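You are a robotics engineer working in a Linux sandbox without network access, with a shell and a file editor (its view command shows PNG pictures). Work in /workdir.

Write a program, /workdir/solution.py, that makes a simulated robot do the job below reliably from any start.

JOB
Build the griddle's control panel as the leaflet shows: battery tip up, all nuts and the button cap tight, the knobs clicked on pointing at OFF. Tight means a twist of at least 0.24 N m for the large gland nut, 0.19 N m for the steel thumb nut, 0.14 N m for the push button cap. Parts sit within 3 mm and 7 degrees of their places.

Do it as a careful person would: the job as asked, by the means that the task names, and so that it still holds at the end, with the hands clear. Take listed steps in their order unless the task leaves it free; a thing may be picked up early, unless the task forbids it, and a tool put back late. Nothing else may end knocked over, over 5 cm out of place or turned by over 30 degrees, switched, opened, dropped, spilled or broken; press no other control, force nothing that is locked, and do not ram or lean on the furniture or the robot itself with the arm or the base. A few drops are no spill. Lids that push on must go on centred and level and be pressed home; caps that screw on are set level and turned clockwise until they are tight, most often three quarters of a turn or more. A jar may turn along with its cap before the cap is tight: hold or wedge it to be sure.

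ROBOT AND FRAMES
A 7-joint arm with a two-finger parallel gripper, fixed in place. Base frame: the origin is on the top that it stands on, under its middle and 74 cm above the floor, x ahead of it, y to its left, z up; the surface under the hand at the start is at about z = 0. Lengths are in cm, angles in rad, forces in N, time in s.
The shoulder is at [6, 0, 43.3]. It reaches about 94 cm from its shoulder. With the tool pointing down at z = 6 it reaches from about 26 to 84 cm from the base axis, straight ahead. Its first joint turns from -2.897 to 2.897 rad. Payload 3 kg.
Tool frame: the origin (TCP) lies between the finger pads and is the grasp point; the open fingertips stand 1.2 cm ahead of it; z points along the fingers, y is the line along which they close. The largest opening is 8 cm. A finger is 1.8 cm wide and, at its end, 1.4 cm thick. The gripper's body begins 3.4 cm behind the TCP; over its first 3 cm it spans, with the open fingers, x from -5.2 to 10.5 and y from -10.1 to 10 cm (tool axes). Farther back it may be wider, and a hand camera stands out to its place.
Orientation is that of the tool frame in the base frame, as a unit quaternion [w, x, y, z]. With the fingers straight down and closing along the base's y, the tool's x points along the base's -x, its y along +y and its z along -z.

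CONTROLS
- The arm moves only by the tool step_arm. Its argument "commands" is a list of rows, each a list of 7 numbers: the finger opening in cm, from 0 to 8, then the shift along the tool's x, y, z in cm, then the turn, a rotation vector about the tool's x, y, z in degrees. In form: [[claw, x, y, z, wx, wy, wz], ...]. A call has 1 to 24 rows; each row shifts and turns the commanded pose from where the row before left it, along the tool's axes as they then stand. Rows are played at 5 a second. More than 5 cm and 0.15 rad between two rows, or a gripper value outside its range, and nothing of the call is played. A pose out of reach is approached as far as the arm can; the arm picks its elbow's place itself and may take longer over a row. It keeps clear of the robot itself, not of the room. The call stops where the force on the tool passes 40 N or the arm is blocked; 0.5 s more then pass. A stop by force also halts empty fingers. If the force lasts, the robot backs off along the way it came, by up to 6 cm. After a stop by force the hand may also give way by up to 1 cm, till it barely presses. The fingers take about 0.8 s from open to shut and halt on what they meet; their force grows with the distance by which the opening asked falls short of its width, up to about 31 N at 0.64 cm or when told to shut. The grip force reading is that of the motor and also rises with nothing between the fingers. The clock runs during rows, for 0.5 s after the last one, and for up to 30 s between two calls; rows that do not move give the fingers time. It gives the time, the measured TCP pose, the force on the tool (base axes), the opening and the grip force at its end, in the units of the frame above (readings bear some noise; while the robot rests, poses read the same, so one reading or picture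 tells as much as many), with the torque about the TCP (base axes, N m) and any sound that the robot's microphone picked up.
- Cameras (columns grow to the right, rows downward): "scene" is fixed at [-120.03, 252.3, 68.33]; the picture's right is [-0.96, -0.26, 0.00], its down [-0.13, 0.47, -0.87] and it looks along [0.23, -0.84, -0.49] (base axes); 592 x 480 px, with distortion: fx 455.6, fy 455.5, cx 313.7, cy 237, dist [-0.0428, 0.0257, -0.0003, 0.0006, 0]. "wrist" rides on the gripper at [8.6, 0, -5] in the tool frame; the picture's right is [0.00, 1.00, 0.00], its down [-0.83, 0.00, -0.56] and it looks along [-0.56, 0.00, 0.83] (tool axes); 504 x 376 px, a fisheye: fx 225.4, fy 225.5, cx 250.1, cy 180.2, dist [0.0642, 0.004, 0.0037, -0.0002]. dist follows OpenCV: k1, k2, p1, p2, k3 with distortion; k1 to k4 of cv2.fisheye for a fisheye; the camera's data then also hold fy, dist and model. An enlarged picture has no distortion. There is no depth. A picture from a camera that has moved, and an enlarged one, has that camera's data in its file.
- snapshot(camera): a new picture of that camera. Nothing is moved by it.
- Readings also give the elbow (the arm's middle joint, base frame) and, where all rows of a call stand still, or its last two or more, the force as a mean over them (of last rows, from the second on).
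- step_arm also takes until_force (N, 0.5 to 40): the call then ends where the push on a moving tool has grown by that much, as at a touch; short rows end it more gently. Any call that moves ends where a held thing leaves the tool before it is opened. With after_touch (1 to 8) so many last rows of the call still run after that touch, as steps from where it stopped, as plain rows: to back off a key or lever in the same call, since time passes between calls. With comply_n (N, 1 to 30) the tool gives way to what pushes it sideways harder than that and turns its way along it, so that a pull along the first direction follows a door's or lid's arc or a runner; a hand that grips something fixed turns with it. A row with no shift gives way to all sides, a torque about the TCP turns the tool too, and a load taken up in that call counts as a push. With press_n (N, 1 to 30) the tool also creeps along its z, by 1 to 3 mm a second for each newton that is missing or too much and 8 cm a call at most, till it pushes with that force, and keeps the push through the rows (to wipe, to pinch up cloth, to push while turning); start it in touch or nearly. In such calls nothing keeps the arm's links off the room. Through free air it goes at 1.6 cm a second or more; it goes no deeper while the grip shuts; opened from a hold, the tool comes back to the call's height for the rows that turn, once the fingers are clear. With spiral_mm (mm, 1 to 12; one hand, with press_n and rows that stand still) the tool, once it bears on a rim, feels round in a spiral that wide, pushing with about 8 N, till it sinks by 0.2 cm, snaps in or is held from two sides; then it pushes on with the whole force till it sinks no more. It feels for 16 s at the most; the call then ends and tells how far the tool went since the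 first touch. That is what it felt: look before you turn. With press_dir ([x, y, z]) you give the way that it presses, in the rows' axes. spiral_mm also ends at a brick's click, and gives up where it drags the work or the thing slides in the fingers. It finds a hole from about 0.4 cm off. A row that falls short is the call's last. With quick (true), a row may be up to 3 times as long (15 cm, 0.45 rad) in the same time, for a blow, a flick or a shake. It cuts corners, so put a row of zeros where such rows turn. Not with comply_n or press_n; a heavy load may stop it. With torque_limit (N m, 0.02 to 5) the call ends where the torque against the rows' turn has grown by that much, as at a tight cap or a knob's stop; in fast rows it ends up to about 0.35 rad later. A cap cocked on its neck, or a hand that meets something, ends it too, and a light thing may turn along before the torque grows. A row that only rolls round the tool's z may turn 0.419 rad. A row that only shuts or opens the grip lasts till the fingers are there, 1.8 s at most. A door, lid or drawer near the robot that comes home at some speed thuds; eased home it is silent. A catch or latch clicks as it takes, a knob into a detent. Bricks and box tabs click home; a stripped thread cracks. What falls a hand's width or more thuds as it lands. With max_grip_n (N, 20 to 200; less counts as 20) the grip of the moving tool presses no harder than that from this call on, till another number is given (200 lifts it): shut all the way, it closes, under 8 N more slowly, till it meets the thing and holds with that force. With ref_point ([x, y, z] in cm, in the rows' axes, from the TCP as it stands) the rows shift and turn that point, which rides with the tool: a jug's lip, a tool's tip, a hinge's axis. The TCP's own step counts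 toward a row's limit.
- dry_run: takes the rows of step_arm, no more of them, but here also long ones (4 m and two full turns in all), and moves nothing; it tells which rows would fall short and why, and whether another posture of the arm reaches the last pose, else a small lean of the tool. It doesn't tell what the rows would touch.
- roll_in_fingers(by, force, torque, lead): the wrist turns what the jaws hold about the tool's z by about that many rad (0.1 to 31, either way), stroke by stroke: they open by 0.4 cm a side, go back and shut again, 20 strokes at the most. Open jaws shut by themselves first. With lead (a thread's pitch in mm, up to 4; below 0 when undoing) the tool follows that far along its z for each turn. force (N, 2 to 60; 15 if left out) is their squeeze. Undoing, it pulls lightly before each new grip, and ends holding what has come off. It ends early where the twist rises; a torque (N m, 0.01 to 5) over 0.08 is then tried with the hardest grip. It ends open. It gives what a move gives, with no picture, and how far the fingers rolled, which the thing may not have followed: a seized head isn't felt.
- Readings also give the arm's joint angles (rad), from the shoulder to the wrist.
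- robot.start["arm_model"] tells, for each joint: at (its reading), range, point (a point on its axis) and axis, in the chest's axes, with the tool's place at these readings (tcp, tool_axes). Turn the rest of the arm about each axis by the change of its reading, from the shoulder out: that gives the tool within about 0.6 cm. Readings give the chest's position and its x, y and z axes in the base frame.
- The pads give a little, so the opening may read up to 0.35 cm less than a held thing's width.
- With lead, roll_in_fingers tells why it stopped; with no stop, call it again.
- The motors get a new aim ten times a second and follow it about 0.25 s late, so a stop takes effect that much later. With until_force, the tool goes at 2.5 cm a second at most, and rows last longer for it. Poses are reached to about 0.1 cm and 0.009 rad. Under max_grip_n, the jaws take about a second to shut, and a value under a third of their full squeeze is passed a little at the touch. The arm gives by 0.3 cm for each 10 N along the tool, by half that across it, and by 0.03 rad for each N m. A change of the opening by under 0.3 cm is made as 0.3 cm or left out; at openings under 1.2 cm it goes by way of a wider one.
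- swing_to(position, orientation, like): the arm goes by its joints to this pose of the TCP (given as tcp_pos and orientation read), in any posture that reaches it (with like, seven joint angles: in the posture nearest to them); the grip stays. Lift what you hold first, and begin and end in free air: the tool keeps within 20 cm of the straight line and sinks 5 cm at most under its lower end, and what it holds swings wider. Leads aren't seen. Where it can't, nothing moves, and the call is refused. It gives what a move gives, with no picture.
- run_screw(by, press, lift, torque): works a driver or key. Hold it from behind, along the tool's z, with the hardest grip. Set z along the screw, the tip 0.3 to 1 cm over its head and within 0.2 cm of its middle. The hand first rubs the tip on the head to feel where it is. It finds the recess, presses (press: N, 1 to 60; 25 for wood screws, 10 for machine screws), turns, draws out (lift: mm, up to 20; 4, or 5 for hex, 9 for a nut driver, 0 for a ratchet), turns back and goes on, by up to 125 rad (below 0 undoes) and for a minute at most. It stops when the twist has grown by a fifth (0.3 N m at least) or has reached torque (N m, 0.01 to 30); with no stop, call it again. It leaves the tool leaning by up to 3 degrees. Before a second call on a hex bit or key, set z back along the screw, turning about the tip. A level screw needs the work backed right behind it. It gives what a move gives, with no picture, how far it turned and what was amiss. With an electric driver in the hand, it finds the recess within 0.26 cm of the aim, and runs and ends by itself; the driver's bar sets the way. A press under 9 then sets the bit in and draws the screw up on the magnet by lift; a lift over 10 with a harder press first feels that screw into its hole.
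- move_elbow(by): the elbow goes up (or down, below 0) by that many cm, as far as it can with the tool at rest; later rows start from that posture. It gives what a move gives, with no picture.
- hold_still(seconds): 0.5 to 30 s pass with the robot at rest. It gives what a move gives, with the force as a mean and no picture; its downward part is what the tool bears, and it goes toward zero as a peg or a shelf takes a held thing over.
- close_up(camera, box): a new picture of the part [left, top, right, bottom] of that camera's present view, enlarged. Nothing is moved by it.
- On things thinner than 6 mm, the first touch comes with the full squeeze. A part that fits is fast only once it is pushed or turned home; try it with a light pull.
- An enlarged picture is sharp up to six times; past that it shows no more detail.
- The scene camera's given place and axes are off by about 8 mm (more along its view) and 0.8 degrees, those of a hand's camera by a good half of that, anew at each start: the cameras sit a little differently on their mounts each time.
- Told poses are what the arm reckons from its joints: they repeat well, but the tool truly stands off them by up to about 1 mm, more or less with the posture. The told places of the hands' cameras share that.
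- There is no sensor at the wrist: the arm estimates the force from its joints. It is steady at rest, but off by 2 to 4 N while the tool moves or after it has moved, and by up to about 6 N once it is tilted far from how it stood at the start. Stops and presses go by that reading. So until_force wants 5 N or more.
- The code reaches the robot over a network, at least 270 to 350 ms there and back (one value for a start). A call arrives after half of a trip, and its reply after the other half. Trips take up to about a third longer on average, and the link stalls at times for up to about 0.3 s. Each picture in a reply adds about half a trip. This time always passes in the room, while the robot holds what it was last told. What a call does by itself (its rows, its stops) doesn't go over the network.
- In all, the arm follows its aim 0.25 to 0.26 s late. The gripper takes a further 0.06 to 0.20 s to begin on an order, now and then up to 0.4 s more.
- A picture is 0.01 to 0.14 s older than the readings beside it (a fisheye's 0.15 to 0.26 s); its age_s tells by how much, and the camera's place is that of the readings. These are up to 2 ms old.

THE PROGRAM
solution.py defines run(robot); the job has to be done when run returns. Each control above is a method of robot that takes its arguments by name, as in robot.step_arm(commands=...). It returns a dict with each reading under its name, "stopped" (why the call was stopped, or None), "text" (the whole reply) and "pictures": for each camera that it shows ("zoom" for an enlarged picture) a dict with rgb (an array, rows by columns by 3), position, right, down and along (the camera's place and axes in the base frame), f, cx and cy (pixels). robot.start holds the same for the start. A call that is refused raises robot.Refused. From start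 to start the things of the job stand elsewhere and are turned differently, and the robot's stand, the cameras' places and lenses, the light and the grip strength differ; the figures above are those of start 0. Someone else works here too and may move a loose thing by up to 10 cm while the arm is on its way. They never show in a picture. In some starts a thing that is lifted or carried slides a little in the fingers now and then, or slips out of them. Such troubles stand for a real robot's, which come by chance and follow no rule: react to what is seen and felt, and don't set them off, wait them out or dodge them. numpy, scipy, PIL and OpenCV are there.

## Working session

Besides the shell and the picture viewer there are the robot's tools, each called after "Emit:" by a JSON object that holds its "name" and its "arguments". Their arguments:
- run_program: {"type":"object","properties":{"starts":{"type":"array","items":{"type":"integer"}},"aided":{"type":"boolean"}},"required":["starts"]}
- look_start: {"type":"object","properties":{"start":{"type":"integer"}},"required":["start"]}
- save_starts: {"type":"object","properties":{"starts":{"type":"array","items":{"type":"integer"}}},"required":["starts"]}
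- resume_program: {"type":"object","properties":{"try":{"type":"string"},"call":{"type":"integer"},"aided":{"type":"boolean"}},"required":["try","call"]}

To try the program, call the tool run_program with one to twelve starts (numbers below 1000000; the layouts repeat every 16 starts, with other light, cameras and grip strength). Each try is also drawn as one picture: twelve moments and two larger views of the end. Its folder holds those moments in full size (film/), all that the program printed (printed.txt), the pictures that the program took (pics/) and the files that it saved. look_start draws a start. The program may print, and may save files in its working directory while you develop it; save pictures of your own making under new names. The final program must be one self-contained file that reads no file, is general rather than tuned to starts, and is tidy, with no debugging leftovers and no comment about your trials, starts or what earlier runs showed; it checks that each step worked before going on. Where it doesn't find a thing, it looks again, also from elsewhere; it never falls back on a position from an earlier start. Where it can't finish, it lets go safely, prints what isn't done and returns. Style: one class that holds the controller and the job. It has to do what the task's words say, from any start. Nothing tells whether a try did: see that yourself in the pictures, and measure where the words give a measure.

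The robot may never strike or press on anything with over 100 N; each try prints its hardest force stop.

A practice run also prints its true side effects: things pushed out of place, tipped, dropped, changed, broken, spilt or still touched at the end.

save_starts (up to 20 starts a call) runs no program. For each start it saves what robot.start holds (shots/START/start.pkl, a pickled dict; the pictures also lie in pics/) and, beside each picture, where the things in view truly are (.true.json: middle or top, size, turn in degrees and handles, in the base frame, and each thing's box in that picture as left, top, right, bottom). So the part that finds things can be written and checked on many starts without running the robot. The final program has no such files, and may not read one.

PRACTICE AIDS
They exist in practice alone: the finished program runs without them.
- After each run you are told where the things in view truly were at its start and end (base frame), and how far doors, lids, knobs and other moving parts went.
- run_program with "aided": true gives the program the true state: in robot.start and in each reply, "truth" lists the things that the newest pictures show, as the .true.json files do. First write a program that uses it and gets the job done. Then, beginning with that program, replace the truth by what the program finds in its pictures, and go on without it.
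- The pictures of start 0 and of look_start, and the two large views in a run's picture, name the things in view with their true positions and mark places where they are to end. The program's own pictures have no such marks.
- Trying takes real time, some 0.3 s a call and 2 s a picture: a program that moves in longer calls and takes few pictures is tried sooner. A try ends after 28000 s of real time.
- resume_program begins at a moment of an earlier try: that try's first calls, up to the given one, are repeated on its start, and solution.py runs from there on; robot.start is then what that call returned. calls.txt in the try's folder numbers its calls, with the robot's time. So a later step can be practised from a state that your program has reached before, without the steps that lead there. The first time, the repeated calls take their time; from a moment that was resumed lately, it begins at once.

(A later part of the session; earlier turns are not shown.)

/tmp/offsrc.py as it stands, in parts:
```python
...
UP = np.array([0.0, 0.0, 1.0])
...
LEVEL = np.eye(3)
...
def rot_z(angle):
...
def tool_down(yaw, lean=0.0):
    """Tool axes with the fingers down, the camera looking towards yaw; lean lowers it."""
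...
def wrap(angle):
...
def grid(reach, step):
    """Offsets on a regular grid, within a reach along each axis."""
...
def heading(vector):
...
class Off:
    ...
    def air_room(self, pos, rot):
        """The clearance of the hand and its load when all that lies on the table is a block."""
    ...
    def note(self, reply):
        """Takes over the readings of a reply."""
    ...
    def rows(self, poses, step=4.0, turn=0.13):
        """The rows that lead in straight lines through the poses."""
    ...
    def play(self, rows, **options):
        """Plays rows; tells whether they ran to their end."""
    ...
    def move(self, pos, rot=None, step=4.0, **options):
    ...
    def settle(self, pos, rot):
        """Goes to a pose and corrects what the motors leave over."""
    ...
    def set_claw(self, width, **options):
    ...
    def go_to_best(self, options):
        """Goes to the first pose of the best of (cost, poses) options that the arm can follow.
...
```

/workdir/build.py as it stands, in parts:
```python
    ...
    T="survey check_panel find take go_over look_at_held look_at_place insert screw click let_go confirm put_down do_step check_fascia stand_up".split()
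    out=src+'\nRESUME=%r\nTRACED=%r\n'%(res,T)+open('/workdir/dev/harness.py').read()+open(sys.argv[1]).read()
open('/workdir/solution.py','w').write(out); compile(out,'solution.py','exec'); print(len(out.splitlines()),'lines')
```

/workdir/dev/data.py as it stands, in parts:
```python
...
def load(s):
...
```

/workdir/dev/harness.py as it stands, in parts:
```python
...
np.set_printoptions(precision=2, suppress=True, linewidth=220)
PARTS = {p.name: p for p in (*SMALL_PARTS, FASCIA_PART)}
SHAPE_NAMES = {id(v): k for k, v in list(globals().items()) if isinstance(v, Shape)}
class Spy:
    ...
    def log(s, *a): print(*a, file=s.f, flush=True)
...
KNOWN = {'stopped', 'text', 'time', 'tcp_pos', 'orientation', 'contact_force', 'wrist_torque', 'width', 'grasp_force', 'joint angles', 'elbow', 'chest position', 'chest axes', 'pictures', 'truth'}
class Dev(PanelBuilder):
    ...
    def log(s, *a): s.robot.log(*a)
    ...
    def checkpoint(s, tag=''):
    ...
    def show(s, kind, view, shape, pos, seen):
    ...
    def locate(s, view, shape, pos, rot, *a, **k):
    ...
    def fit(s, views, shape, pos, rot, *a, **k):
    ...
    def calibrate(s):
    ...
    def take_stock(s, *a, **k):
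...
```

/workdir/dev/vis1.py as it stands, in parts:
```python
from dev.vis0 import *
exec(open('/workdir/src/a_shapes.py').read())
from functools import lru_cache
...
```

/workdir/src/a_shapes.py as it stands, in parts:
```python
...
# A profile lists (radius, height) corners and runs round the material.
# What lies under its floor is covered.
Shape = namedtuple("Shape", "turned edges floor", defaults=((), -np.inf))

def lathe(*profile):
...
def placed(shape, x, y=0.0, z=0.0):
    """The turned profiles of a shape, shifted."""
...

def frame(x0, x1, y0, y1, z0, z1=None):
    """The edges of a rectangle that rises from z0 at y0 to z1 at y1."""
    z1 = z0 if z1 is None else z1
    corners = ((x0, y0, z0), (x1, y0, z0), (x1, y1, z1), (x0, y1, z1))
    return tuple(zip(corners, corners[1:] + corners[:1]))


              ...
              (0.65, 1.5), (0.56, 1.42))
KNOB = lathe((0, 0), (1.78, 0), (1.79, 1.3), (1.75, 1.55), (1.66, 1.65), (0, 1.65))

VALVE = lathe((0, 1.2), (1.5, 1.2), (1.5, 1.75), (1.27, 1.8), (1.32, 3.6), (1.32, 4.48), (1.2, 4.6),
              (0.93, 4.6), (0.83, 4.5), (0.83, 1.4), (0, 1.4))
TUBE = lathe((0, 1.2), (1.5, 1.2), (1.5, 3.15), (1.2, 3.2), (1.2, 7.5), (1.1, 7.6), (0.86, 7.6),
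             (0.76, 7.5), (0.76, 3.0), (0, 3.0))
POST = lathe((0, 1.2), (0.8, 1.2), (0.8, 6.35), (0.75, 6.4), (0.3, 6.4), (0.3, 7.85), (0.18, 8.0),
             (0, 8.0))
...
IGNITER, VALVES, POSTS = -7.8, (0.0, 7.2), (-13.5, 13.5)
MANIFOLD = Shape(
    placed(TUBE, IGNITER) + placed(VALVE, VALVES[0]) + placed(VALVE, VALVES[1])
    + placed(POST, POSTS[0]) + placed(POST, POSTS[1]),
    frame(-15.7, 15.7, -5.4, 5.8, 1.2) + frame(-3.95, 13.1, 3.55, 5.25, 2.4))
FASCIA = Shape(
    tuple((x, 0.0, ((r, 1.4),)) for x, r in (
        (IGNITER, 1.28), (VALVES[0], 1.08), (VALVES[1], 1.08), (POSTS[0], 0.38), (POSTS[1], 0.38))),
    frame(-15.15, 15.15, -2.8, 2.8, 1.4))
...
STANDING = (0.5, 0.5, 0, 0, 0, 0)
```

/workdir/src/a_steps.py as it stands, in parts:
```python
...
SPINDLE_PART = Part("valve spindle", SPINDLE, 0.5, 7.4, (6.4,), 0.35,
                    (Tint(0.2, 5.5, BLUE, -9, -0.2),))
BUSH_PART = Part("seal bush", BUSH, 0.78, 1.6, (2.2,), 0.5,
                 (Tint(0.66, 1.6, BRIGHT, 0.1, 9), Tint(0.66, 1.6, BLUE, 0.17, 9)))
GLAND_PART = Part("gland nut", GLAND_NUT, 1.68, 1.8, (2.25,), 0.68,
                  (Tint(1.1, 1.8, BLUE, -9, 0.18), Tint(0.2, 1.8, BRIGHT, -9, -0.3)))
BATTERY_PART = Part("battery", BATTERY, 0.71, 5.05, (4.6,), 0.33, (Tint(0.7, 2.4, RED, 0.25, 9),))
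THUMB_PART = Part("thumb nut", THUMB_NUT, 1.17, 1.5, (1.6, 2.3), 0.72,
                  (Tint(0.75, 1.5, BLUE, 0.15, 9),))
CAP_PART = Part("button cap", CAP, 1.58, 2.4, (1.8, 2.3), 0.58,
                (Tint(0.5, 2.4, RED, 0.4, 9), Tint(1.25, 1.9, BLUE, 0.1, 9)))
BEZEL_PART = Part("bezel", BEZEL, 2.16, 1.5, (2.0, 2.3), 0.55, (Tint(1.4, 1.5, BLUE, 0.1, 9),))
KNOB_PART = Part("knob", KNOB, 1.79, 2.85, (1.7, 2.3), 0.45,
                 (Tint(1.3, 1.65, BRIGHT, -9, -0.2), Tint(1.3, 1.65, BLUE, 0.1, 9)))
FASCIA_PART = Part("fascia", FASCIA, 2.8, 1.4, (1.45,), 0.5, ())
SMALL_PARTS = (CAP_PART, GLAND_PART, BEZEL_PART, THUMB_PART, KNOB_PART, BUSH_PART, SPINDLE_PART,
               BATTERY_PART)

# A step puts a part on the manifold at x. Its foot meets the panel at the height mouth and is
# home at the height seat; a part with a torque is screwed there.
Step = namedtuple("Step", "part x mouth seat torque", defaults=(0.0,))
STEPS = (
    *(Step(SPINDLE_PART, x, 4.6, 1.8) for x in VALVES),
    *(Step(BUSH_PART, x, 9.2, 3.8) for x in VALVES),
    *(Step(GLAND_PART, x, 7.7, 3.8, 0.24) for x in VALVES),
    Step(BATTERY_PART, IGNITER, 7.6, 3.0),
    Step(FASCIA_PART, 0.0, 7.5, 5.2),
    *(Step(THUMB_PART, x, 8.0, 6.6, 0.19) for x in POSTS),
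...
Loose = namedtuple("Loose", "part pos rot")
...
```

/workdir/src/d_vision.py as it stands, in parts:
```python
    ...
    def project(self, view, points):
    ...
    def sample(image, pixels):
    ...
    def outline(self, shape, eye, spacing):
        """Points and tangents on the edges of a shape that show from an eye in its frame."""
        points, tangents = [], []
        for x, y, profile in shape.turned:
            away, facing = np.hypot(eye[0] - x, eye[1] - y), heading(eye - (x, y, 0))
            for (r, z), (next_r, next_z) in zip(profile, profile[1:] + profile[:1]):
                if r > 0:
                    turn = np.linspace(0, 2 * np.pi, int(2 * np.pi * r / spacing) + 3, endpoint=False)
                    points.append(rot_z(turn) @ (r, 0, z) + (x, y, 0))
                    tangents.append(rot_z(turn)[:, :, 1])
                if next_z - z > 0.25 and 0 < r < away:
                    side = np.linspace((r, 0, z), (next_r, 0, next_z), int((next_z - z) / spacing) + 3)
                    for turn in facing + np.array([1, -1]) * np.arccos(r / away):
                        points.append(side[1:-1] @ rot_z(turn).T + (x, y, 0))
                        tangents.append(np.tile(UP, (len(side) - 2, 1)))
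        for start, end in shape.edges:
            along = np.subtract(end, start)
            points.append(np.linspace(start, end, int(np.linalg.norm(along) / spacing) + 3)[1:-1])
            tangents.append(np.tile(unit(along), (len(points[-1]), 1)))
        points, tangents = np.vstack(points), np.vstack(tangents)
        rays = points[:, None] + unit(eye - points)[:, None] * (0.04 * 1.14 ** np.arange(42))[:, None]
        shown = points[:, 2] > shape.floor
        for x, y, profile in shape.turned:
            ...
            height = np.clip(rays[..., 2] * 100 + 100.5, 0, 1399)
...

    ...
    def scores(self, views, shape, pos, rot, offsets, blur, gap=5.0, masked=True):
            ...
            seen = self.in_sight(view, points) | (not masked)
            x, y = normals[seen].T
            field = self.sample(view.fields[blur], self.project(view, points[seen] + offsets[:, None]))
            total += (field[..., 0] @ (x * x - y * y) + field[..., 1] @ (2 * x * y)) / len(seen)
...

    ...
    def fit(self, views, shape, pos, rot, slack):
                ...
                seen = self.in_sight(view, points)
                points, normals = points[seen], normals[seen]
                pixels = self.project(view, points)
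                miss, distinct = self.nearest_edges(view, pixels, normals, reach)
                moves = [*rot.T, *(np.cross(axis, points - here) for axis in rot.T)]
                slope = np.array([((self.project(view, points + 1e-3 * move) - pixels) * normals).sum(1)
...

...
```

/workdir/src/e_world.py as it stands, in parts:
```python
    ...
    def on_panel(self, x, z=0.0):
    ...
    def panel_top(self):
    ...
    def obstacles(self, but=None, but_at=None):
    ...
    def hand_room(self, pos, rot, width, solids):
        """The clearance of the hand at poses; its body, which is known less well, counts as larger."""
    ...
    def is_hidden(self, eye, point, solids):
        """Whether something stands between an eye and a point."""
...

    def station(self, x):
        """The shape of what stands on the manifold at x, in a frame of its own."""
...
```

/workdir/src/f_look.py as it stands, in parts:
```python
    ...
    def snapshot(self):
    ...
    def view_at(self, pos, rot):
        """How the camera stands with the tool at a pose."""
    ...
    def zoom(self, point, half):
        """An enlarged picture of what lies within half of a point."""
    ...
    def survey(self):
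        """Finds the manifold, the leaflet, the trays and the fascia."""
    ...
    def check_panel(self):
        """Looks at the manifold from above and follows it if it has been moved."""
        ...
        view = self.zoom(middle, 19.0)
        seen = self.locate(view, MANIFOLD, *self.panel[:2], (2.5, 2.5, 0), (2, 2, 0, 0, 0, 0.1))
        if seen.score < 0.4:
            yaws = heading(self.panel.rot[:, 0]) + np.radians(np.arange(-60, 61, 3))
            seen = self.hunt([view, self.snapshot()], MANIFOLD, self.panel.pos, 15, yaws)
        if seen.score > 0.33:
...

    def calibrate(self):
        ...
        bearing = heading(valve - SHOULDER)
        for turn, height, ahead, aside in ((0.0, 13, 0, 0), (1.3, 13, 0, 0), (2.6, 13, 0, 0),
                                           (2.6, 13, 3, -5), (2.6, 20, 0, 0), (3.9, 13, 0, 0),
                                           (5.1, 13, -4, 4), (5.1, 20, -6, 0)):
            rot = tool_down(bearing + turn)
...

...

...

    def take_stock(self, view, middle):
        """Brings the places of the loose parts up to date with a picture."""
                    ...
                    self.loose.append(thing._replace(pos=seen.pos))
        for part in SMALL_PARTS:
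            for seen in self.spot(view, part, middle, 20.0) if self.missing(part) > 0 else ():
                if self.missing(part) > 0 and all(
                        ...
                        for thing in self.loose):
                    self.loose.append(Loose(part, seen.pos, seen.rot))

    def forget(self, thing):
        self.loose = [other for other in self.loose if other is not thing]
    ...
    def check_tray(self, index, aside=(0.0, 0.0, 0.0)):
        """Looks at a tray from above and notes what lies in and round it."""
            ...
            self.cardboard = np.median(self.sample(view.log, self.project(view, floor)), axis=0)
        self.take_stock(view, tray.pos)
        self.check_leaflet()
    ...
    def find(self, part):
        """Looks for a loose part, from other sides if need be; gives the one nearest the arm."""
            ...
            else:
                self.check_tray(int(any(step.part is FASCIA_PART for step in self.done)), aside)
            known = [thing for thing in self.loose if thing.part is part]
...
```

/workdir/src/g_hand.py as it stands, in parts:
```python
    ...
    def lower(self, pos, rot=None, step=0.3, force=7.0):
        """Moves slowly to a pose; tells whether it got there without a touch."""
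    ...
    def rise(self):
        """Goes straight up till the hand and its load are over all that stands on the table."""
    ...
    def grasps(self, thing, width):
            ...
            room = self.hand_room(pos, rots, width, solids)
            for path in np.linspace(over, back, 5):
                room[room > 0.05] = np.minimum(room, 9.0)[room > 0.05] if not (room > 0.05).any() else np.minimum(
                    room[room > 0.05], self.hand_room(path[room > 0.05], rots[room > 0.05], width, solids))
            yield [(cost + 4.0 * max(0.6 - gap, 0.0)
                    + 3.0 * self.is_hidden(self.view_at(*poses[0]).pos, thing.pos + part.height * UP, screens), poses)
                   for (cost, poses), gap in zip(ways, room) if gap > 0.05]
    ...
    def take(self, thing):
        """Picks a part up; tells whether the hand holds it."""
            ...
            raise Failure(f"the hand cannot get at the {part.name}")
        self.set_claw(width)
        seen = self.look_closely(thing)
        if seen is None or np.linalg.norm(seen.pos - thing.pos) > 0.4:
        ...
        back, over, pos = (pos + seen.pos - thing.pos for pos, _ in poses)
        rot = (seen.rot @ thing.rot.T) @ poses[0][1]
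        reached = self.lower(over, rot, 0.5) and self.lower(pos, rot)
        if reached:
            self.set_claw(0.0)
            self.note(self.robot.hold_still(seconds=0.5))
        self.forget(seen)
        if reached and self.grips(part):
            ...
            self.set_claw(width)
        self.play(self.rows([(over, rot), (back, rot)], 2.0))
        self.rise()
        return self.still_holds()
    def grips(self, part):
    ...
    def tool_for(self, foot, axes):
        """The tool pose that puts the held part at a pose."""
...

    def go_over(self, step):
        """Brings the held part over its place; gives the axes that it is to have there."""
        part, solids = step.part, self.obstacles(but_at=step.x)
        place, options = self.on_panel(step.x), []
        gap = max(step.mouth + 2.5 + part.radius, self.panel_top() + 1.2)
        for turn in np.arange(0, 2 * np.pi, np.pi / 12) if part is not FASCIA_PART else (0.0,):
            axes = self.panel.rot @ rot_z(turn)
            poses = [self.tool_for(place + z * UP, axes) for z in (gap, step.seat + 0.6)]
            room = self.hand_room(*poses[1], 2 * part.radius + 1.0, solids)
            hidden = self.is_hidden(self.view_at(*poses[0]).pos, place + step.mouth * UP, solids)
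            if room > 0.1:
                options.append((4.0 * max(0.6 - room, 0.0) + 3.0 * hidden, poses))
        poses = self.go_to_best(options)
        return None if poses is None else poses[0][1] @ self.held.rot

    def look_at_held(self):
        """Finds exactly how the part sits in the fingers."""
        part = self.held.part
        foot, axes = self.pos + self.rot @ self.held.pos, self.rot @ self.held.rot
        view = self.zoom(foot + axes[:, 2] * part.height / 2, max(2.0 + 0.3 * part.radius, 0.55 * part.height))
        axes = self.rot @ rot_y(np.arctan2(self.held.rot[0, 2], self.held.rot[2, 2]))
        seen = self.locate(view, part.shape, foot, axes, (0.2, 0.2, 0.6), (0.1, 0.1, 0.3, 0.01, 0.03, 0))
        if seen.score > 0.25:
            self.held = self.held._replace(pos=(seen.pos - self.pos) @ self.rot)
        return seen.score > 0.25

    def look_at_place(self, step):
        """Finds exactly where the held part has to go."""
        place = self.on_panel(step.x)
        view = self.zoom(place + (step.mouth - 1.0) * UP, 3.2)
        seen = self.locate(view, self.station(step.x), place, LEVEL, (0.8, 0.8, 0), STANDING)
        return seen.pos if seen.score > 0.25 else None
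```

```bash
cd /workdir; python - <<'E'
p='src/a_shapes.py'; s=open(p).read()
s=s.replace('''# What lies under its floor is covered.
Shape = namedtuple("Shape", "turned edges floor", defaults=((), -np.inf))''','''# What lies under its floor, or behind the profiles of its cover, does not show.
Shape = namedtuple("Shape", "turned edges floor cover", defaults=((), -np.inf, ()))''')
s=s.replace('''def frame(x0''','''def lifted(edges, z):
    return tuple(tuple((x, y, h + z) for x, y, h in edge) for edge in edges)


def frame(x0''')
s=s.replace('''VALVE = lathe(''','''POINTER = KNOB._replace(edges=frame(-1.6, -0.2, -0.2, 0.2, 2.85) + frame(-1.7, 1.7, -0.55, 0.55, 2.85))

VALVE = lathe(''').replace("(0, 1.65))\n\nPOINTER","(0, 1.65))\nPOINTER")
s=s.replace("(0.83, 1.4), (0, 1.4))","(0.83, 1.8), (0, 1.8))")
open(p,'w').write(s)
p='src/d_vision.py'; s=open(p).read()
s=s.replace('''        for x, y, profile in shape.turned:
            radius = np.minimum''','''        for x, y, profile in shape.turned + shape.cover:
            radius = np.minimum''')
s=s.replace('''            x, y = normals[seen].T
''','''            if not seen.any():
                continue
            x, y = normals[seen].T
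''')
s=s.replace('''                points, normals = points[seen], normals[seen]
''','''                points, normals = points[seen], normals[seen]
                if not seen.any():
                    continue
''')
open(p,'w').write(s)

p='src/e_world.py'; s=open(p).read()
i=s.index("    def station(self")
s=s[:i]+'''    def fitted(self, part):
        return [step for step in self.done if step.part is part]

    def station(self, x):
        """The shape of what stands on the manifold at x, in a frame of its own."""
        turned = placed(TUBE if x == IGNITER else VALVE if x in VALVES else POST, 0.0)
        for step in self.done:
            if step.x == x and step.part is not FASCIA_PART:
                turned += placed(step.part.shape, 0.0, 0.0, step.seat)
        return Shape(turned, (), FASCIA_TOP - 0.02 if self.fitted(FASCIA_PART) else -np.inf)

    def assembly(self):
        """The shape of the manifold with all that is fitted to it."""
        turned = sum((placed(self.station(x), x) for x in (IGNITER, *VALVES, *POSTS)), ())
        if self.fitted(FASCIA_PART):
            return Shape(turned, lifted(FASCIA.edges, FASCIA_TOP - 1.4), FASCIA_TOP - 0.02)
        return Shape(turned, MANIFOLD.edges)
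'''
open(p,'w').write(s)

p='src/f_look.py'; s=open(p).read()
s=s.replace("self.locate(view, MANIFOLD, *self.panel[:2]","self.locate(view, self.assembly(), *self.panel[:2]").replace("self.snapshot()], MANIFOLD,","self.snapshot()], self.assembly(),")
s=s.replace('''((0.0, 13, 0, 0), (1.3, 13, 0, 0), (2.6, 13, 0, 0),
                                           (2.6, 13, 3, -5), (2.6, 20, 0, 0), (3.9, 13, 0, 0),
                                           (5.1, 13, -4, 4), (5.1, 20, -6, 0)):''','''((0.0, 13, 0, 0), (0.9, 20, 0, 0), (1.8, 13, 3, -5),
                                           (2.7, 13, 0, 0), (3.6, 20, -6, 0), (4.5, 13, -4, 4),
                                           (5.4, 13, 0, 0)):''')
s=s.replace("def take_stock(self, view, middle):","def take_stock(self, view, middle, parts):").replace("        for part in SMALL_PARTS:\n","        for part in parts:\n")
s=s.replace("self.take_stock(view, tray.pos)","self.take_stock(view, tray.pos, TRAY_PARTS[index])")
s=s.replace("self.check_tray(int(any(step.part is FASCIA_PART for step in self.done)), aside)","self.check_tray(int(part in TRAY_PARTS[1]), aside)")
s=s.replace('''    def forget(self''','''    def pointer_of(self, view, pos, axes):
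        """A knob's axes, turned so that its orange pointer lies along their -x."""
        turns = np.radians(np.arange(0, 360, 3))
        mark = grid((0.55, 0.15, 0), 0.1) + (-0.9, 0.0, 2.85)
        pixels = self.project(view, pos + np.einsum("nij,mj->nmi", axes @ rot_z(turns), mark))
        orange = (self.sample(view.log, pixels) @ (1, 0, -1)).mean(1)
        axes = axes @ rot_z(turns[orange.argmax()])
        return self.fit([view], POINTER, pos, axes, (0.03, 0.03, 0.03, 0, 0, 0.1)).rot

    def forget(self''')
open(p,'w').write(s)

p='src/a_steps.py'; s=open(p).read()
i=s.index("SMALL_PARTS ="); j=s.index("# A step puts")
s=s[:i]+'''TRAY_PARTS = ((GLAND_PART, BUSH_PART, SPINDLE_PART, BATTERY_PART),
              (CAP_PART, BEZEL_PART, THUMB_PART, KNOB_PART))

'''+s[j:]
s=s.replace("x, 7.7, 3.8, 0.24","x, 7.7, 4.0, 0.24").replace("STEPS = (","FASCIA_TOP = 6.6\nPITCH = 0.15\nSTEPS = (").replace("0.0, 7.5, 5.2)","0.0, 8.0, FASCIA_TOP - 1.4)")
open(p,'w').write(s)

p='src/g_hand.py'; s=open(p).read()
s=s.replace('''            for path in np.linspace(over, back, 5):
                room[room > 0.05] = np.minimum(room, 9.0)[room > 0.05] if not (room > 0.05).any() else np.minimum(
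                    room[room > 0.05], self.hand_room(path[room > 0.05], rots[room > 0.05], width, solids))
''','''            for path in np.linspace(over, back, 5):
                free = room > 0.05
                if free.any():
                    room[free] = np.minimum(room[free], self.hand_room(path[free], rots[free], width, solids))
''')
s=s.replace('''        self.loose.append(Loose(part, seen.pos, seen.rot))
        return''','''        self.loose.append(Loose(part, seen.pos, self.pointer_of(view, *seen[:2]) if part is KNOB_PART else seen.rot))
        return''')
s=s.replace('''        self.set_claw(width)
        seen = self.look_closely''','''        seen = self.look_closely''')
s=s.replace('''        rot = (seen.rot @ thing.rot.T) @ poses[0][1]
''','''        rot = (seen.rot @ thing.rot.T if part is FASCIA_PART else LEVEL) @ poses[0][1]
        self.claw = width
''')
s=s.replace('''            self.note(self.robot.hold_still(seconds=0.5))
''','')
s=s.replace('''        self.play(self.rows([(over, rot), (back, rot)], 2.0))
''','''        self.play(self.rows([(over, rot), (back + (self.held is not None) * (part.grips[-1] - 1.5) * UP, rot)], 2.0))
''')
i=s.index("    def go_over(self")
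s=s[:i]+'''    def go_over(self, step):
        """Brings the held part over its place; gives the axes that it is to have there."""
        part = step.part
        solids = self.obstacles(but_at=step.x)
        place, options = self.on_panel(step.x), []
        high = max(step.mouth + 2.5 + part.radius, self.panel_top() + 1.2) * UP
        turns = (0.0,) if part in (FASCIA_PART, KNOB_PART) else np.arange(0, 2 * np.pi, np.pi / 12)
        for turn in turns:
            axes = self.panel.rot @ rot_z(turn)
            poses = [self.tool_for(place + z, axes) for z in (high, (step.seat + 0.3) * UP)]
            if part is BATTERY_PART:
                poses[1] = self.tool_for(place + (step.mouth - 3.0) * UP, axes)
            room = self.hand_room(*poses[1], 2 * part.radius + 1.0, solids)
            hidden = self.is_hidden(self.view_at(*poses[0]).pos, place + step.mouth * UP, solids)
            cost = 4.0 * max(0.6 - room, 0.0) + 3.0 * hidden
            if room > 0.1 and part is FASCIA_PART:
                for side in (8.0, -8.0):
                    aside = self.tool_for(place + high + side * axes[:, 1], axes)
                    if self.air_room(*aside) > 0.5:
                        options.append((cost, [aside] + poses))
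            elif room > 0.1:
                options.append((cost, poses))
                if step.torque:
                    turned = [self.tool_for(place + step.seat * UP, axes @ rot_z(-a)) for a in (0.6, 1.2, 1.8)]
                    if min(self.hand_room(*pose, 2 * part.radius + 1.0, solids) for pose in turned) > 0.3:
                        options.append((cost - 2.0, poses + turned))
        poses = self.go_to_best(options)
        return None if poses is None else poses[0][1] @ self.held.rot

    def look_at_held(self):
        """Finds exactly how the part sits in the fingers."""
        part = self.held.part
        foot, axes = self.pos + self.rot @ self.held.pos, self.rot @ self.held.rot
        if part is FASCIA_PART:
            ahead = np.sign(axes[:, 0] @ self.rot[:, 0]) * axes[:, 0]
            views = [self.zoom(foot + x * ahead + 1.4 * UP, 3.5) for x in (7.0, -12.0)]
            seen = self.locate(views[0], FASCIA, foot, axes, (0.4, 0.2, 0.3), (0.3, 0.1, 0.3, 0.01, 0.01, 0.01))
            seen = self.fit(views, FASCIA, *seen[:2], (0.2, 0.1, 0.2, 0.01, 0.03, 0.02))
        else:
            view = self.zoom(foot + axes[:, 2] * part.height / 2, max(2.0 + 0.3 * part.radius, 0.55 * part.height))
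            seen = self.locate(view, part.shape, foot, axes, (0.2, 0.2, 0.6), (0.1, 0.1, 0.3, 0.02, 0.02, 0))
            if part is KNOB_PART:
                seen = seen._replace(rot=self.pointer_of(view, *seen[:2]))
        if seen.score > 0.25:
            self.held = Loose(part, (seen.pos - self.pos) @ self.rot, self.rot.T @ seen.rot)
        return seen.score > 0.25

    def look_at_place(self, step):
        """Finds exactly where the held part has to go, and moves the panel's frame onto it."""
        if step.part is FASCIA_PART:
            near, far = (VALVES[1], POSTS[0]) if self.rot[:, 0] @ self.panel.rot[:, 0] > 0 else (IGNITER, POSTS[1])
        else:
            near = far = step.x
        found = {}
        for x in {near, far}:
            view = self.zoom(self.on_panel(x, min(step.mouth, 8.0) - 1.0), 3.2)
            found[x] = self.locate(view, self.station(x), self.on_panel(x), LEVEL, (0.8, 0.8, 0), STANDING)
            if found[x].score < 0.25:
                return False
        rot = self.panel.rot if near == far else rot_z(heading((found[far].pos - found[near].pos) / (far - near)))
        self.panel = self.panel._replace(pos=found[near].pos - near * rot[:, 0], rot=rot)
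        return True

    # ------------------------------------------------------------------ fitting it

    def foot(self):
        return self.pos + self.rot @ self.held.pos

    def insert(self, step, axes):
        """Lowers the held part onto or into its place; tells whether it is well past the mouth."""
        place = self.on_panel(step.x)
        deepest = step.mouth - 3.0 if step.part is BATTERY_PART else step.seat - 0.3
        self.move(*self.tool_for(place + self.foot()[2] * UP, axes)) if step.part is FASCIA_PART else None
        self.settle(*self.tool_for(place + (step.mouth + 0.5) * UP, axes))
        self.lower(self.pos + (deepest - self.foot()[2]) * UP, step=0.25)
        return self.foot()[2] < step.mouth - 0.5

    def let_go(self):
        self.set_claw(2 * self.held.part.radius + 1.0)
        self.held = None
        self.rise()

    def roll_range(self, step, pos, rot):
        """How far the upright hand can roll back and on from a pose round a fitted part."""
        solids, ends = self.obstacles(but_at=step.x), []
        for way, limit in zip((-1, 1), self.limits[6] - self.joints[6]):
            turns = way * np.arange(0.0, max(way * limit - 0.15, 0.01), 0.12)
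            room = self.hand_room(np.tile(pos, (len(turns), 1)), rot @ rot_z(turns), 2 * step.part.radius + 1.0, solids)
            ends.append(turns[max(np.argmin(np.r_[room > 0.25, False]) - 1, 0)])
        return ends

    def roll(self, angle, lead=0.0, pace=0.3, **options):
        """Rolls the tool about its own axis; gives how far it got."""
        count, before = int(np.ceil(abs(angle) / pace)), self.rot
        row = [self.claw, 0, 0, lead * angle / (2 * np.pi * count), 0, 0, np.degrees(angle / count)]
        self.play([[float(v) for v in row]] * count, **options)
        return angle + wrap(heading((before.T @ self.rot)[:, 0]) - angle) if not self.reply["stopped"] else (
            heading((before.T @ self.rot)[:, 0]) + 0.3) % (2 * np.pi) - 0.3

    def screw(self, step):
        """Turns a part that sits on its thread till it is tight."""
        part, place = step.part, self.on_panel(step.x)
        foot, axes = self.foot(), self.rot @ self.held.rot
        start, turned = foot[2], 0.0
        solids = self.obstacles(but_at=step.x)
        poses = []
        for angle in np.arange(0.14, min(3.2, self.limits[6, 1] - self.joints[6] - 0.15), 0.14):
            pose = self.tool_for(foot - (0.08 + PITCH * angle / (2 * np.pi)) * UP, rot_z(-angle) @ axes)
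            if self.hand_room(*pose, 2 * part.radius + 1.0, solids) < 0.25:
                break
            poses.append(pose)
            turned = angle
        self.play(self.rows(poses, turn=0.145), torque_limit=0.3)
        for _ in range(30):
            self.set_claw(2 * part.radius + 1.0)
            height = max(start - PITCH * turned / (2 * np.pi), step.seat - 0.3) + part.grips[0]
            rot = tool_down(heading(-self.rot[:, 0]))
            back, on = self.roll_range(step, place + height * UP, rot)
            self.roll(back, pace=0.41) if back else None
            self.move(place + height * UP, tool_down(heading(-self.rot[:, 0])))
            self.set_claw(0.0)
            got = self.roll(on - back, PITCH, torque_limit=0.25)
            turned += got
            self.log("   STROKE %.2f of %.2f, total %.2f" % (got, on - back, turned))
            if self.reply["stopped"] or turned > 32:
                return True
        return False

    def confirm(self, step):
        """Whether the camera shows a part sitting in its place."""
        place = self.on_panel(step.x, step.seat)
        if step.part is FASCIA_PART:
            view = self.zoom(place + 1.4 * UP, 10.0)
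            return self.locate(view, FASCIA, place, self.panel.rot, (0.2, 0.2, 0.6), (0.2, 0.2, 0.3, 0, 0.02, 0.01)).score > 0.3
        view = self.zoom(place + (step.part.height - 1.0) * UP, 3.5)
        station = self.station(step.x)
        shape = Shape(placed(step.part.shape, 0.0, 0.0, step.seat), (), station.floor, station.turned)
        return self.locate(view, shape, self.on_panel(step.x), LEVEL, (0.0, 0.0, 1.2), (0.04, 0.04, 0.3, 0, 0, 0)).score > 0.3
'''
open(p,'w').write(s)
p='dev/harness.py'; s=open(p).read()
s=s.replace("(*SMALL_PARTS, FASCIA_PART)","(*TRAY_PARTS[0], *TRAY_PARTS[1], FASCIA_PART)")
open(p,'w').write(s)
E
cat > dev/e5.py <<'E'

def main(a):
    a.survey(); a.check_panel(); a.calibrate(); a.check_panel(); a.checkpoint('cal')
    which = 'A' if a.robot.start['tcp_pos'][0] < 30 else 'B'
    names = {'A': (BATTERY_PART, FASCIA_PART, THUMB_PART, CAP_PART), 'B': (SPINDLE_PART, FASCIA_PART, BEZEL_PART, KNOB_PART)}[which]
    for step in STEPS:
        if step.part not in names: continue
        if step.part is KNOB_PART:
            pass
        for _ in range(3):
            if a.take(a.find(step.part)): break
        axes = a.go_over(step)
        if axes is None:
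            print('no way over', step.part.name); step0 = step; a.panel0 = a.panel; return
        a.look_at_held(); a.look_at_place(step); a.checkpoint('over')
        if step.part in (KNOB_PART, FASCIA_PART): axes = a.panel.rot
        else: axes = rot_z(heading(axes[:, 0]))
        ok = a.insert(step._replace(seat=step.seat - 0.5), axes)
        print(step.part.name, ok, 'foot', a.foot() - a.on_panel(step.x), a.force, bool(a.reply['stopped']))
        a.zoom(a.foot() + UP, 4.0); a.checkpoint('down')
        if step.torque:
            a.screw(step); t = []
            for i in range(12):
                a.play([[0, 0, 0, 0, 0, 0, 5]]); t.append((round(a.torque[2], 2), a.width, a.reply.get('sound')))
            print('   more', [x[0] for x in t], [x[1] for x in t][::2], {x[2] for x in t})
        if step.part is KNOB_PART:
            for f in (12, 20, 28):
                a.lower(a.pos - 1.0 * UP, step=0.1, force=f); print('   push', f, a.foot()[2], a.force, a.reply['stopped'] is not None, {k: v for k, v in a.reply.items() if k not in KNOWN and 'joints' not in k and 'stopped' not in k})
            a.lower(a.pos + 0.4 * UP, step=0.1, force=8); print('   pull', a.foot()[2], a.force, a.reply['stopped'] is not None)
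        a.let_go(); a.confirm(step); a.done.append(step); a.checkpoint('done')
    a.check_panel()
E
python build.py dev/e5.py; python - <<'E'
import pickle
for s in range(16): print(s,pickle.load(open(f'/workdir/shots/{s}/start.pkl','rb'))['tcp_pos'],end='; ')
E
```

```text
1388 lines
0 [48.12, 28.6, 31.03]; 1 [25.96, 45.31, 34.24]; 2 [37.12, 31.25, 27.37]; 3 [37.77, -22.04, 32.27]; 4 [35.7, 39.38, 25.39]; 5 [48.44, -2.73, 29.85]; 6 [41.65, -16.4, 26.33]; 7 [46.74, 4.68, 28.57]; 8 [49.77, 16.76, 31.93]; 9 [29.94, 43.26, 33.69]; 10 [50.89, 21.11, 33.54]; 11 [41.86, 24.5, 34.75]; 12 [41.89, -13.18, 25.12]; 13 [40.24, 13.39, 35.5]; 14 [33.34, -27.25, 31.98]; 15 [47.95, 7.29, 29.04]; 
```

```bash
cd /workdir; sed -i "s/\['tcp_pos'\]\[0\] < 30/['tcp_pos'][0] < 36/" dev/e5.py; python build.py dev/e5.py
```

```text
1388 lines
```

Emit:
{"name": "run_program", "arguments": {"starts": [1,9,14,0,5,11], "aided": true}}

```text
start 1: the program ran to its end; ended at 113 s after 57 calls; force stops 0; side effects: cp fascia is still touched; picture: runs/016_start1/film.png
truly, at the start (base frame, cm): gas manifold middle [24.1, 25.6, 4.0], turned -80.0 degrees; black fascia panel middle [37.3, 25.0, 0.7], turned -92.0 degrees; brass valve spindle middle [38.0, 61.0, 4.1], turned -90.0 degrees; white seal bush middle [17.7, 55.3, 1.2], turned 140.0 degrees; chrome bezel middle [30.9, -1.4, 1.2], turned -23.0 degrees; brass valve spindle middle [38.0, 49.0, 4.1], turned -90.0 degrees; white seal bush middle [29.1, 46.9, 1.2], turned 44.0 degrees; chrome bezel middle [29.0, -9.5, 1.2], turned -90.0 degrees; red igniter battery middle [38.0, 55.0, 2.9], turned -90.0 degrees; large gland nut middle [22.4, 62.9, 1.3], turned -33.0 degrees; steel thumb nut middle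 [20.7, 1.5, 1.2], turned -90.0 degrees; burner knob middle [37.7, -0.5, 1.8], turned -90.0 degrees; large gland nut middle [21.9, 47.3, 1.3], turned -30.0 degrees; steel thumb nut middle [20.7, -4.7, 1.2], turned -90.0 degrees; burner knob middle [39.2, -13.5, 1.8], turned 3.0 degrees; push button cap middle [22.5, -13.8, 1.6], turned -161.0 degrees
truly, at the end (base frame, cm): gas manifold middle [24.1, 25.6, 4.0], turned -80.0 degrees; black fascia panel middle [37.3, 25.0, 10.4], turned -92.0 degrees; brass valve spindle middle [38.0, 61.0, 4.1], turned -90.0 degrees; brass valve spindle middle [38.0, 49.0, 4.1], turned -90.0 degrees; white seal bush middle [29.1, 46.9, 1.2], turned 44.0 degrees; red igniter battery middle [22.5, 33.3, 5.7], turned -95.0 degrees; large gland nut middle [22.4, 62.9, 1.3], turned -33.0 degrees; large gland nut middle [21.9, 47.3, 1.3], turned -30.0 degrees; control panel leaflet middle [56.4, 27.0, 13.3], turned -89.0 degrees; knob tray middle [29.5, -5.0, 0.7], turned -90.0 degrees; valve part tray middle [29.5, 55.0, 0.8], turned -90.0 degrees; long wind guard middle [34.7, 57.5, -11.7], turned -90.0 degrees; sausage roller frame middle [20.5, 22.5, -25.3], turned -90.0 degrees; small cooking plate middle [21.6, 57.5, -13.6], turned -90.0 degrees; burner tray middle [20.5, -7.0, -14.4], turned -90.0 degrees
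battery True foot [0.09 0.04 4.62] [ 0.4 -0.7 -0.6] False
no way over fascia
calls 57 time 113 cpu 17

start 9: the program crashed; ended at 114 s after 65 calls; force stops 2, the hardest at 45 N; side effects: none; picture: runs/016_start9/film.png
truly, at the start (base frame, cm): gas manifold middle [38.5, 6.0, 4.0], turned -135.0 degrees; black fascia panel middle [49.5, -5.2, 0.7], turned -136.0 degrees; brass valve spindle middle [73.5, 19.8, 4.1], turned -135.0 degrees; white seal bush middle [69.2, 29.0, 1.2], turned -40.0 degrees; chrome bezel middle [20.3, -16.8, 1.2], turned -94.0 degrees; brass valve spindle middle [65.1, 11.3, 4.1], turned -135.0 degrees; white seal bush middle [60.5, 24.7, 1.2], turned -163.0 degrees; chrome bezel middle [18.5, -25.0, 1.2], turned -45.0 degrees; large gland nut middle [56.8, 31.0, 1.3], turned 19.0 degrees; steel thumb nut middle [29.8, -17.0, 1.2], turned -56.0 degrees; burner knob middle [27.5, -25.0, 1.8], turned -117.0 degrees; large gland nut middle [55.2, 17.5, 1.3], turned -154.0 degrees; steel thumb nut middle [14.8, -14.4, 1.2], turned -135.0 degrees; burner knob middle [23.5, -29.8, 1.8], turned -135.0 degrees
truly, at the end (base frame, cm): gas manifold middle [38.5, 6.0, 4.0], turned -135.0 degrees; black fascia panel middle [49.5, -5.2, 0.7], turned -136.0 degrees; brass valve spindle middle [73.5, 19.8, 4.1], turned -135.0 degrees; white seal bush middle [69.2, 29.0, 1.2], turned -40.0 degrees; chrome bezel middle [20.3, -16.8, 1.2], turned -94.0 degrees; brass valve spindle middle [65.0, 11.3, 4.1], turned -135.0 degrees; white seal bush middle [60.5, 24.7, 1.2], turned -163.0 degrees; chrome bezel middle [18.5, -25.0, 1.2], turned -45.0 degrees; red igniter battery middle [43.8, 11.8, 5.7], turned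 -136.0 degrees; large gland nut middle [56.8, 31.0, 1.3], turned 19.0 degrees; steel thumb nut middle [29.8, -17.0, 1.2], turned -56.0 degrees; burner knob middle [27.5, -25.0, 1.8], turned -117.0 degrees; large gland nut middle [55.2, 17.5, 1.3], turned -154.0 degrees; steel thumb nut middle [14.8, -14.4, 1.2], turned -135.0 degrees; burner knob middle [23.5, -29.8, 1.8], turned -135.0 degrees; push button cap middle [13.4, -19.4, 1.6], turned -162.0 degrees
battery True foot [ 0.05 -0.03  4.63] [-0.4  1.5 -1.2] False
calls 65 time 113 cpu 19
Traceback (most recent call last):
  File "solution.py", line 1355, in run
    try: main(a)
         ~~~~^^^
  File "solution.py", line 1368, in main
    if a.take(a.find(step.part)): break
       ~~~~~~^^^^^^^^^^^^^^^^^^^
  File "solution.py", line 1343, in f
    r = getattr(PanelBuilder, name)(s, *a, **k)
  File "solution.py", line 1079, in take
    raise Failure(f"the hand cannot get at the {part.name}")
<run_path>.Failure: the hand cannot get at the fascia

start 14: the program crashed; ended at 110 s after 64 calls; force stops 0; side effects: none; picture: runs/016_start14/film.png
truly, at the start (base frame, cm): gas manifold middle [28.5, -6.7, 4.0], turned -128.0 degrees; black fascia panel middle [38.2, -18.4, 0.7], turned -130.0 degrees; brass valve spindle middle [62.9, 9.2, 4.1], turned -135.0 degrees; white seal bush middle [57.7, 20.0, 1.2], turned 66.0 degrees; chrome bezel middle [16.6, -27.2, 1.2], turned -28.0 degrees; brass valve spindle middle [54.4, 0.7, 4.1], turned -135.0 degrees; white seal bush middle [48.5, -1.8, 0.8], turned 97.0 degrees; chrome bezel middle [6.9, -33.9, 1.2], turned -138.0 degrees; red igniter battery middle [58.7, 5.0, 2.9], turned -135.0 degrees; large gland nut middle [52.6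, 18.1, 1.3], turned 150.0 degrees; steel thumb nut middle [12.0, -22.6, 1.2], turned 156.0 degrees; burner knob middle [19.4, -34.3, 1.8], turned -138.0 degrees; large gland nut middle [40.9, 12.8, 1.3], turned 14.0 degrees; steel thumb nut middle [8.1, -26.0, 1.2], turned -5.0 degrees; burner knob middle [14.4, -40.3, 1.8], turned 90.0 degrees; control panel leaflet middle [51.5, -28.6, 13.3], turned -135.0 degrees
truly, at the end (base frame, cm): gas manifold middle [28.5, -6.7, 4.0], turned -128.0 degrees; black fascia panel middle [38.2, -18.4, 0.7], turned -130.0 degrees; brass valve spindle middle [62.9, 9.3, 4.1], turned -135.0 degrees; white seal bush middle [57.7, 20.0, 1.2], turned 66.0 degrees; chrome bezel middle [16.6, -27.2, 1.2], turned -28.0 degrees; brass valve spindle middle [54.5, 0.8, 4.1], turned -135.0 degrees; white seal bush middle [48.5, -1.8, 0.8], turned 97.0 degrees; chrome bezel middle [6.9, -33.9, 1.2], turned -138.0 degrees; red igniter battery middle [33.1, -0.4, 5.7], turned 50.0 degrees; large gland nut middle [52.6, 18.2, 1.3], turned 150.0 degrees; steel thumb nut middle [12.0, -22.6, 1.2], turned 156.0 degrees; large gland nut middle [40.9, 12.8, 1.3], turned 14.0 degrees; steel thumb nut middle [8.1, -26.0, 1.2], turned -5.0 degrees; burner knob middle [14.4, -40.3, 1.8], turned 90.0 degrees; push button cap middle [0.5, -30.5, 1.6], turned -171.0 degrees; control panel leaflet middle [51.5, -28.6, 13.3], turned -135.0 degrees
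battery True foot [ 0.07 -0.01  4.49] [ 0.7 -0.4 -1.5] False
calls 56 time 109 cpu 17
Traceback (most recent call last):
  File "solution.py", line 1355, in run
    try: main(a)
         ~~~~^^^
  File "solution.py", line 1368, in main
    if a.take(a.find(step.part)): break
       ~~~~~~^^^^^^^^^^^^^^^^^^^
  File "solution.py", line 1343, in f
    r = getattr(PanelBuilder, name)(s, *a, **k)
  File "solution.py", line 1079, in take
    raise Failure(f"the hand cannot get at the {part.name}")
<run_path>.Failure: the hand cannot get at the fascia

start 0: the program ran to its end; ended at 121 s after 71 calls; force stops 0; side effects: cp spindle0 is still touched; picture: runs/016_start0/film.png
truly, at the start (base frame, cm): gas manifold middle [24.1, 14.9, 4.0], turned -96.0 degrees; black fascia panel middle [37.7, 14.5, 0.7], turned -85.0 degrees; brass valve spindle middle [38.0, 51.0, 4.1], turned -90.0 degrees; white seal bush middle [21.6, 53.7, 1.2], turned -47.0 degrees; chrome bezel middle [27.5, -8.8, 1.2], turned -137.0 degrees; brass valve spindle middle [38.0, 39.0, 4.1], turned -90.0 degrees; white seal bush middle [24.5, 42.9, 1.2], turned -113.0 degrees; chrome bezel middle [32.3, -21.0, 1.2], turned -78.0 degrees; red igniter battery middle [38.0, 45.0, 2.9], turned -90.0 degrees; large gland nut middle [28.0, 51.2, 1.3], turned -85.0 degrees; steel thumb nut middle [21.3, -8.2, 1.2], turned -90.0 degrees; burner knob middle [34.3, -6.1, 1.8], turned -110.0 degrees; large gland nut middle [19.3, 41.4, 1.3], turned -24.0 degrees; burner knob middle [40.6, -23.0, 1.8], turned 11.0 degrees; control panel leaflet middle [55.4, 14.3, 13.3], turned -89.0 degrees; valve part tray middle [29.5, 45.0, 0.8], turned -90.0 degrees
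truly, at the end (base frame, cm): gas manifold middle [24.1, 14.9, 4.0], turned -96.0 degrees; black fascia panel middle [37.7, 14.5, 0.7], turned -85.0 degrees; brass valve spindle middle [38.0, 51.0, 13.3], turned -91.0 degrees; brass valve spindle middle [23.8, 14.9, 5.5], turned 54.0 degrees; white seal bush middle [24.5, 42.9, 1.2], turned -113.0 degrees; red igniter battery middle [38.0, 44.9, 2.9], turned -90.0 degrees; large gland nut middle [28.0, 51.1, 1.3], turned -85.0 degrees; large gland nut middle [19.3, 41.4, 1.3], turned -24.0 degrees; burner knob middle [40.6, -23.0, 1.8], turned 11.0 degrees; valve part tray middle [29.5, 44.9, 0.8], turned -90.0 degrees; small cooking plate middle [21.6, 47.5, -13.6], turned -90.0 degrees; camp grill plate tray middle [20.5, 47.5, -14.4], turned -90.0 degrees; control panel leaflet middle [55.4, 14.3, 13.3], turned -89.0 degrees; camp grill knob middle [7.0, 57.5, -13.7], turned -90.0 degrees
valve spindle True foot [-0.04  0.05  1.88] [ 0.5 -2.1  4.5] True
no way over valve spindle
calls 64 time 121 cpu 18

start 5: the program crashed; ended at 133 s after 75 calls; force stops 0; side effects: none; picture: runs/016_start5/film.png
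truly, at the start (base frame, cm): gas manifold middle [32.4, -2.3, 4.0], turned -137.0 degrees; black fascia panel middle [43.3, -12.5, 0.7], turned -132.0 degrees; brass valve spindle middle [67.1, 12.2, 4.1], turned -135.0 degrees; white seal bush middle [58.8, 24.5, 1.2], turned 147.0 degrees; chrome bezel middle [21.2, -23.3, 1.2], turned -112.0 degrees; brass valve spindle middle [58.6, 3.7, 4.1], turned -135.0 degrees; white seal bush middle [54.2, 20.0, 1.2], turned 96.0 degrees; red igniter battery middle [62.3, 2.6, 2.9], turned 40.0 degrees; large gland nut middle [59.7, 17.6, 1.3], turned 63.0 degrees; burner knob middle [22.8, -30.5, 1.8], turned -135.0 degrees; large gland nut middle [48.5, 13.8, 1.3], turned -82.0 degrees; control panel leaflet middle [52.7, -26.3, 13.3], turned -136.0 degrees; valve part tray middle [56.9, 14.0, 0.8], turned -135.0 degrees
truly, at the end (base frame, cm): gas manifold middle [32.4, -2.3, 4.0], turned -137.0 degrees; black fascia panel middle [43.3, -12.5, 0.7], turned -132.0 degrees; brass valve spindle middle [27.0, -7.1, 5.5], turned 73.0 degrees; white seal bush middle [58.8, 24.5, 1.2], turned 147.0 degrees; chrome bezel middle [21.2, -23.3, 1.2], turned -112.0 degrees; brass valve spindle middle [32.2, -2.1, 5.5], turned 134.0 degrees; white seal bush middle [54.2, 20.1, 1.2], turned 96.0 degrees; chrome bezel middle [11.7, -29.5, 1.2], turned 143.0 degrees; red igniter battery middle [62.3, 2.6, 2.9], turned 40.0 degrees; large gland nut middle [59.7, 17.6, 1.3], turned 63.0 degrees; steel thumb nut middle [16.6, -19.5, 1.2], turned 0.0 degrees; burner knob middle [22.8, -30.5, 1.8], turned -135.0 degrees; large gland nut middle [48.5, 13.8, 1.3], turned -82.0 degrees; steel thumb nut middle [7.8, -21.5, 1.2],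 turned -135.0 degrees; burner knob middle [6.2, -33.0, 1.8], turned 63.0 degrees; push button cap middle [5.4, -25.3, 1.6], turned 42.0 degrees
valve spindle True foot [-0.05 -0.08  1.78] [-1.5 -0.1  1.2] True
valve spindle True foot [0.   0.01 1.8 ] [-1.1 -0.4  0.8] True
calls 73 time 131 cpu 20
Traceback (most recent call last):
  File "solution.py", line 1355, in run
    try: main(a)
         ~~~~^^^
  File "solution.py", line 1368, in main
    if a.take(a.find(step.part)): break
       ~~~~~~^^^^^^^^^^^^^^^^^^^
  File "solution.py", line 1343, in f
    r = getattr(PanelBuilder, name)(s, *a, **k)
  File "solution.py", line 1079, in take
    raise Failure(f"the hand cannot get at the {part.name}")
<run_path>.Failure: the hand cannot get at the fascia

start 11: the program crashed; ended at 133 s after 79 calls; force stops 0; side effects: none; picture: runs/016_start11/film.png
truly, at the start (base frame, cm): gas manifold middle [25.2, 19.0, 4.0], turned -90.0 degrees; black fascia panel middle [36.9, 19.5, 0.7], turned -88.0 degrees; brass valve spindle middle [38.0, 56.0, 4.1], turned -90.0 degrees; white seal bush middle [38.8, 40.6, 1.2], turned 57.0 degrees; chrome bezel middle [27.5, -5.3, 1.2], turned -102.0 degrees; brass valve spindle middle [38.0, 44.0, 4.1], turned -90.0 degrees; white seal bush middle [26.7, 45.6, 1.2], turned -22.0 degrees; chrome bezel middle [26.7, -14.1, 1.2], turned -70.0 degrees; red igniter battery middle [41.7, 49.5, 2.9], turned -11.0 degrees; large gland nut middle [25.2, 55.0, 1.3], turned 39.0 degrees; steel thumb nut middle [20.7, -3.5, 1.2], turned -90.0 degrees; burner knob middle [37.7, -5.5, 1.8], turned -90.0 degrees; large gland nut middle [20.0, 42.1, 1.3], turned -110.0 degrees; steel thumb nut middle [20.7, -9.7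, 1.2], turned -90.0 degrees; burner knob middle [34.5, -11.9, 1.8], turned 69.0 degrees; push button cap middle [20.7, -16.4, 1.6], turned -90.0 degrees
truly, at the end (base frame, cm): gas manifold middle [25.2, 19.0, 4.0], turned -90.0 degrees; black fascia panel middle [36.9, 19.5, 0.7], turned -88.0 degrees; brass valve spindle middle [25.0, 11.8, 5.5], turned 90.0 degrees; white seal bush middle [38.7, 40.5, 1.2], turned 57.0 degrees; chrome bezel middle [27.5, -5.3, 1.2], turned -102.0 degrees; brass valve spindle middle [25.0, 18.9, 5.5], turned 105.0 degrees; white seal bush middle [26.7, 45.6, 1.2], turned -22.0 degrees; chrome bezel middle [26.7, -14.1, 1.2], turned -70.0 degrees; red igniter battery middle [41.7, 49.4, 2.9], turned -11.0 degrees; large gland nut middle [25.2, 55.0, 1.3], turned 39.0 degrees; steel thumb nut middle [20.7, -3.5, 1.2], turned -90.0 degrees; burner knob middle [37.7, -5.5, 1.8], turned -90.0 degrees; large gland nut middle [19.9, 42.1, 1.3], turned -110.0 degrees; steel thumb nut middle [20.7, -9.7, 1.2], turned -90.0 degrees; burner knob middle [34.5, -11.9, 1.8], turned 69.0 degrees; push button cap middle [20.7, -16.4, 1.6], turned -90.0 degrees
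valve spindle True foot [ 0.04 -0.02  1.87] [-1.8 -0.4  0.8] True
valve spindle True foot [-0.01  0.02  1.79] [-0.8 -0.8  0.5] True
calls 76 time 132 cpu 19
Traceback (most recent call last):
  File "solution.py", line 1355, in run
    try: main(a)
         ~~~~^^^
  File "solution.py", line 1368, in main
    if a.take(a.find(step.part)): break
       ~~~~~~^^^^^^^^^^^^^^^^^^^
  File "solution.py", line 1343, in f
    r = getattr(PanelBuilder, name)(s, *a, **k)
  File "solution.py", line 1079, in take
    raise Failure(f"the hand cannot get at the {part.name}")
<run_path>.Failure: the hand cannot get at the fascia
```

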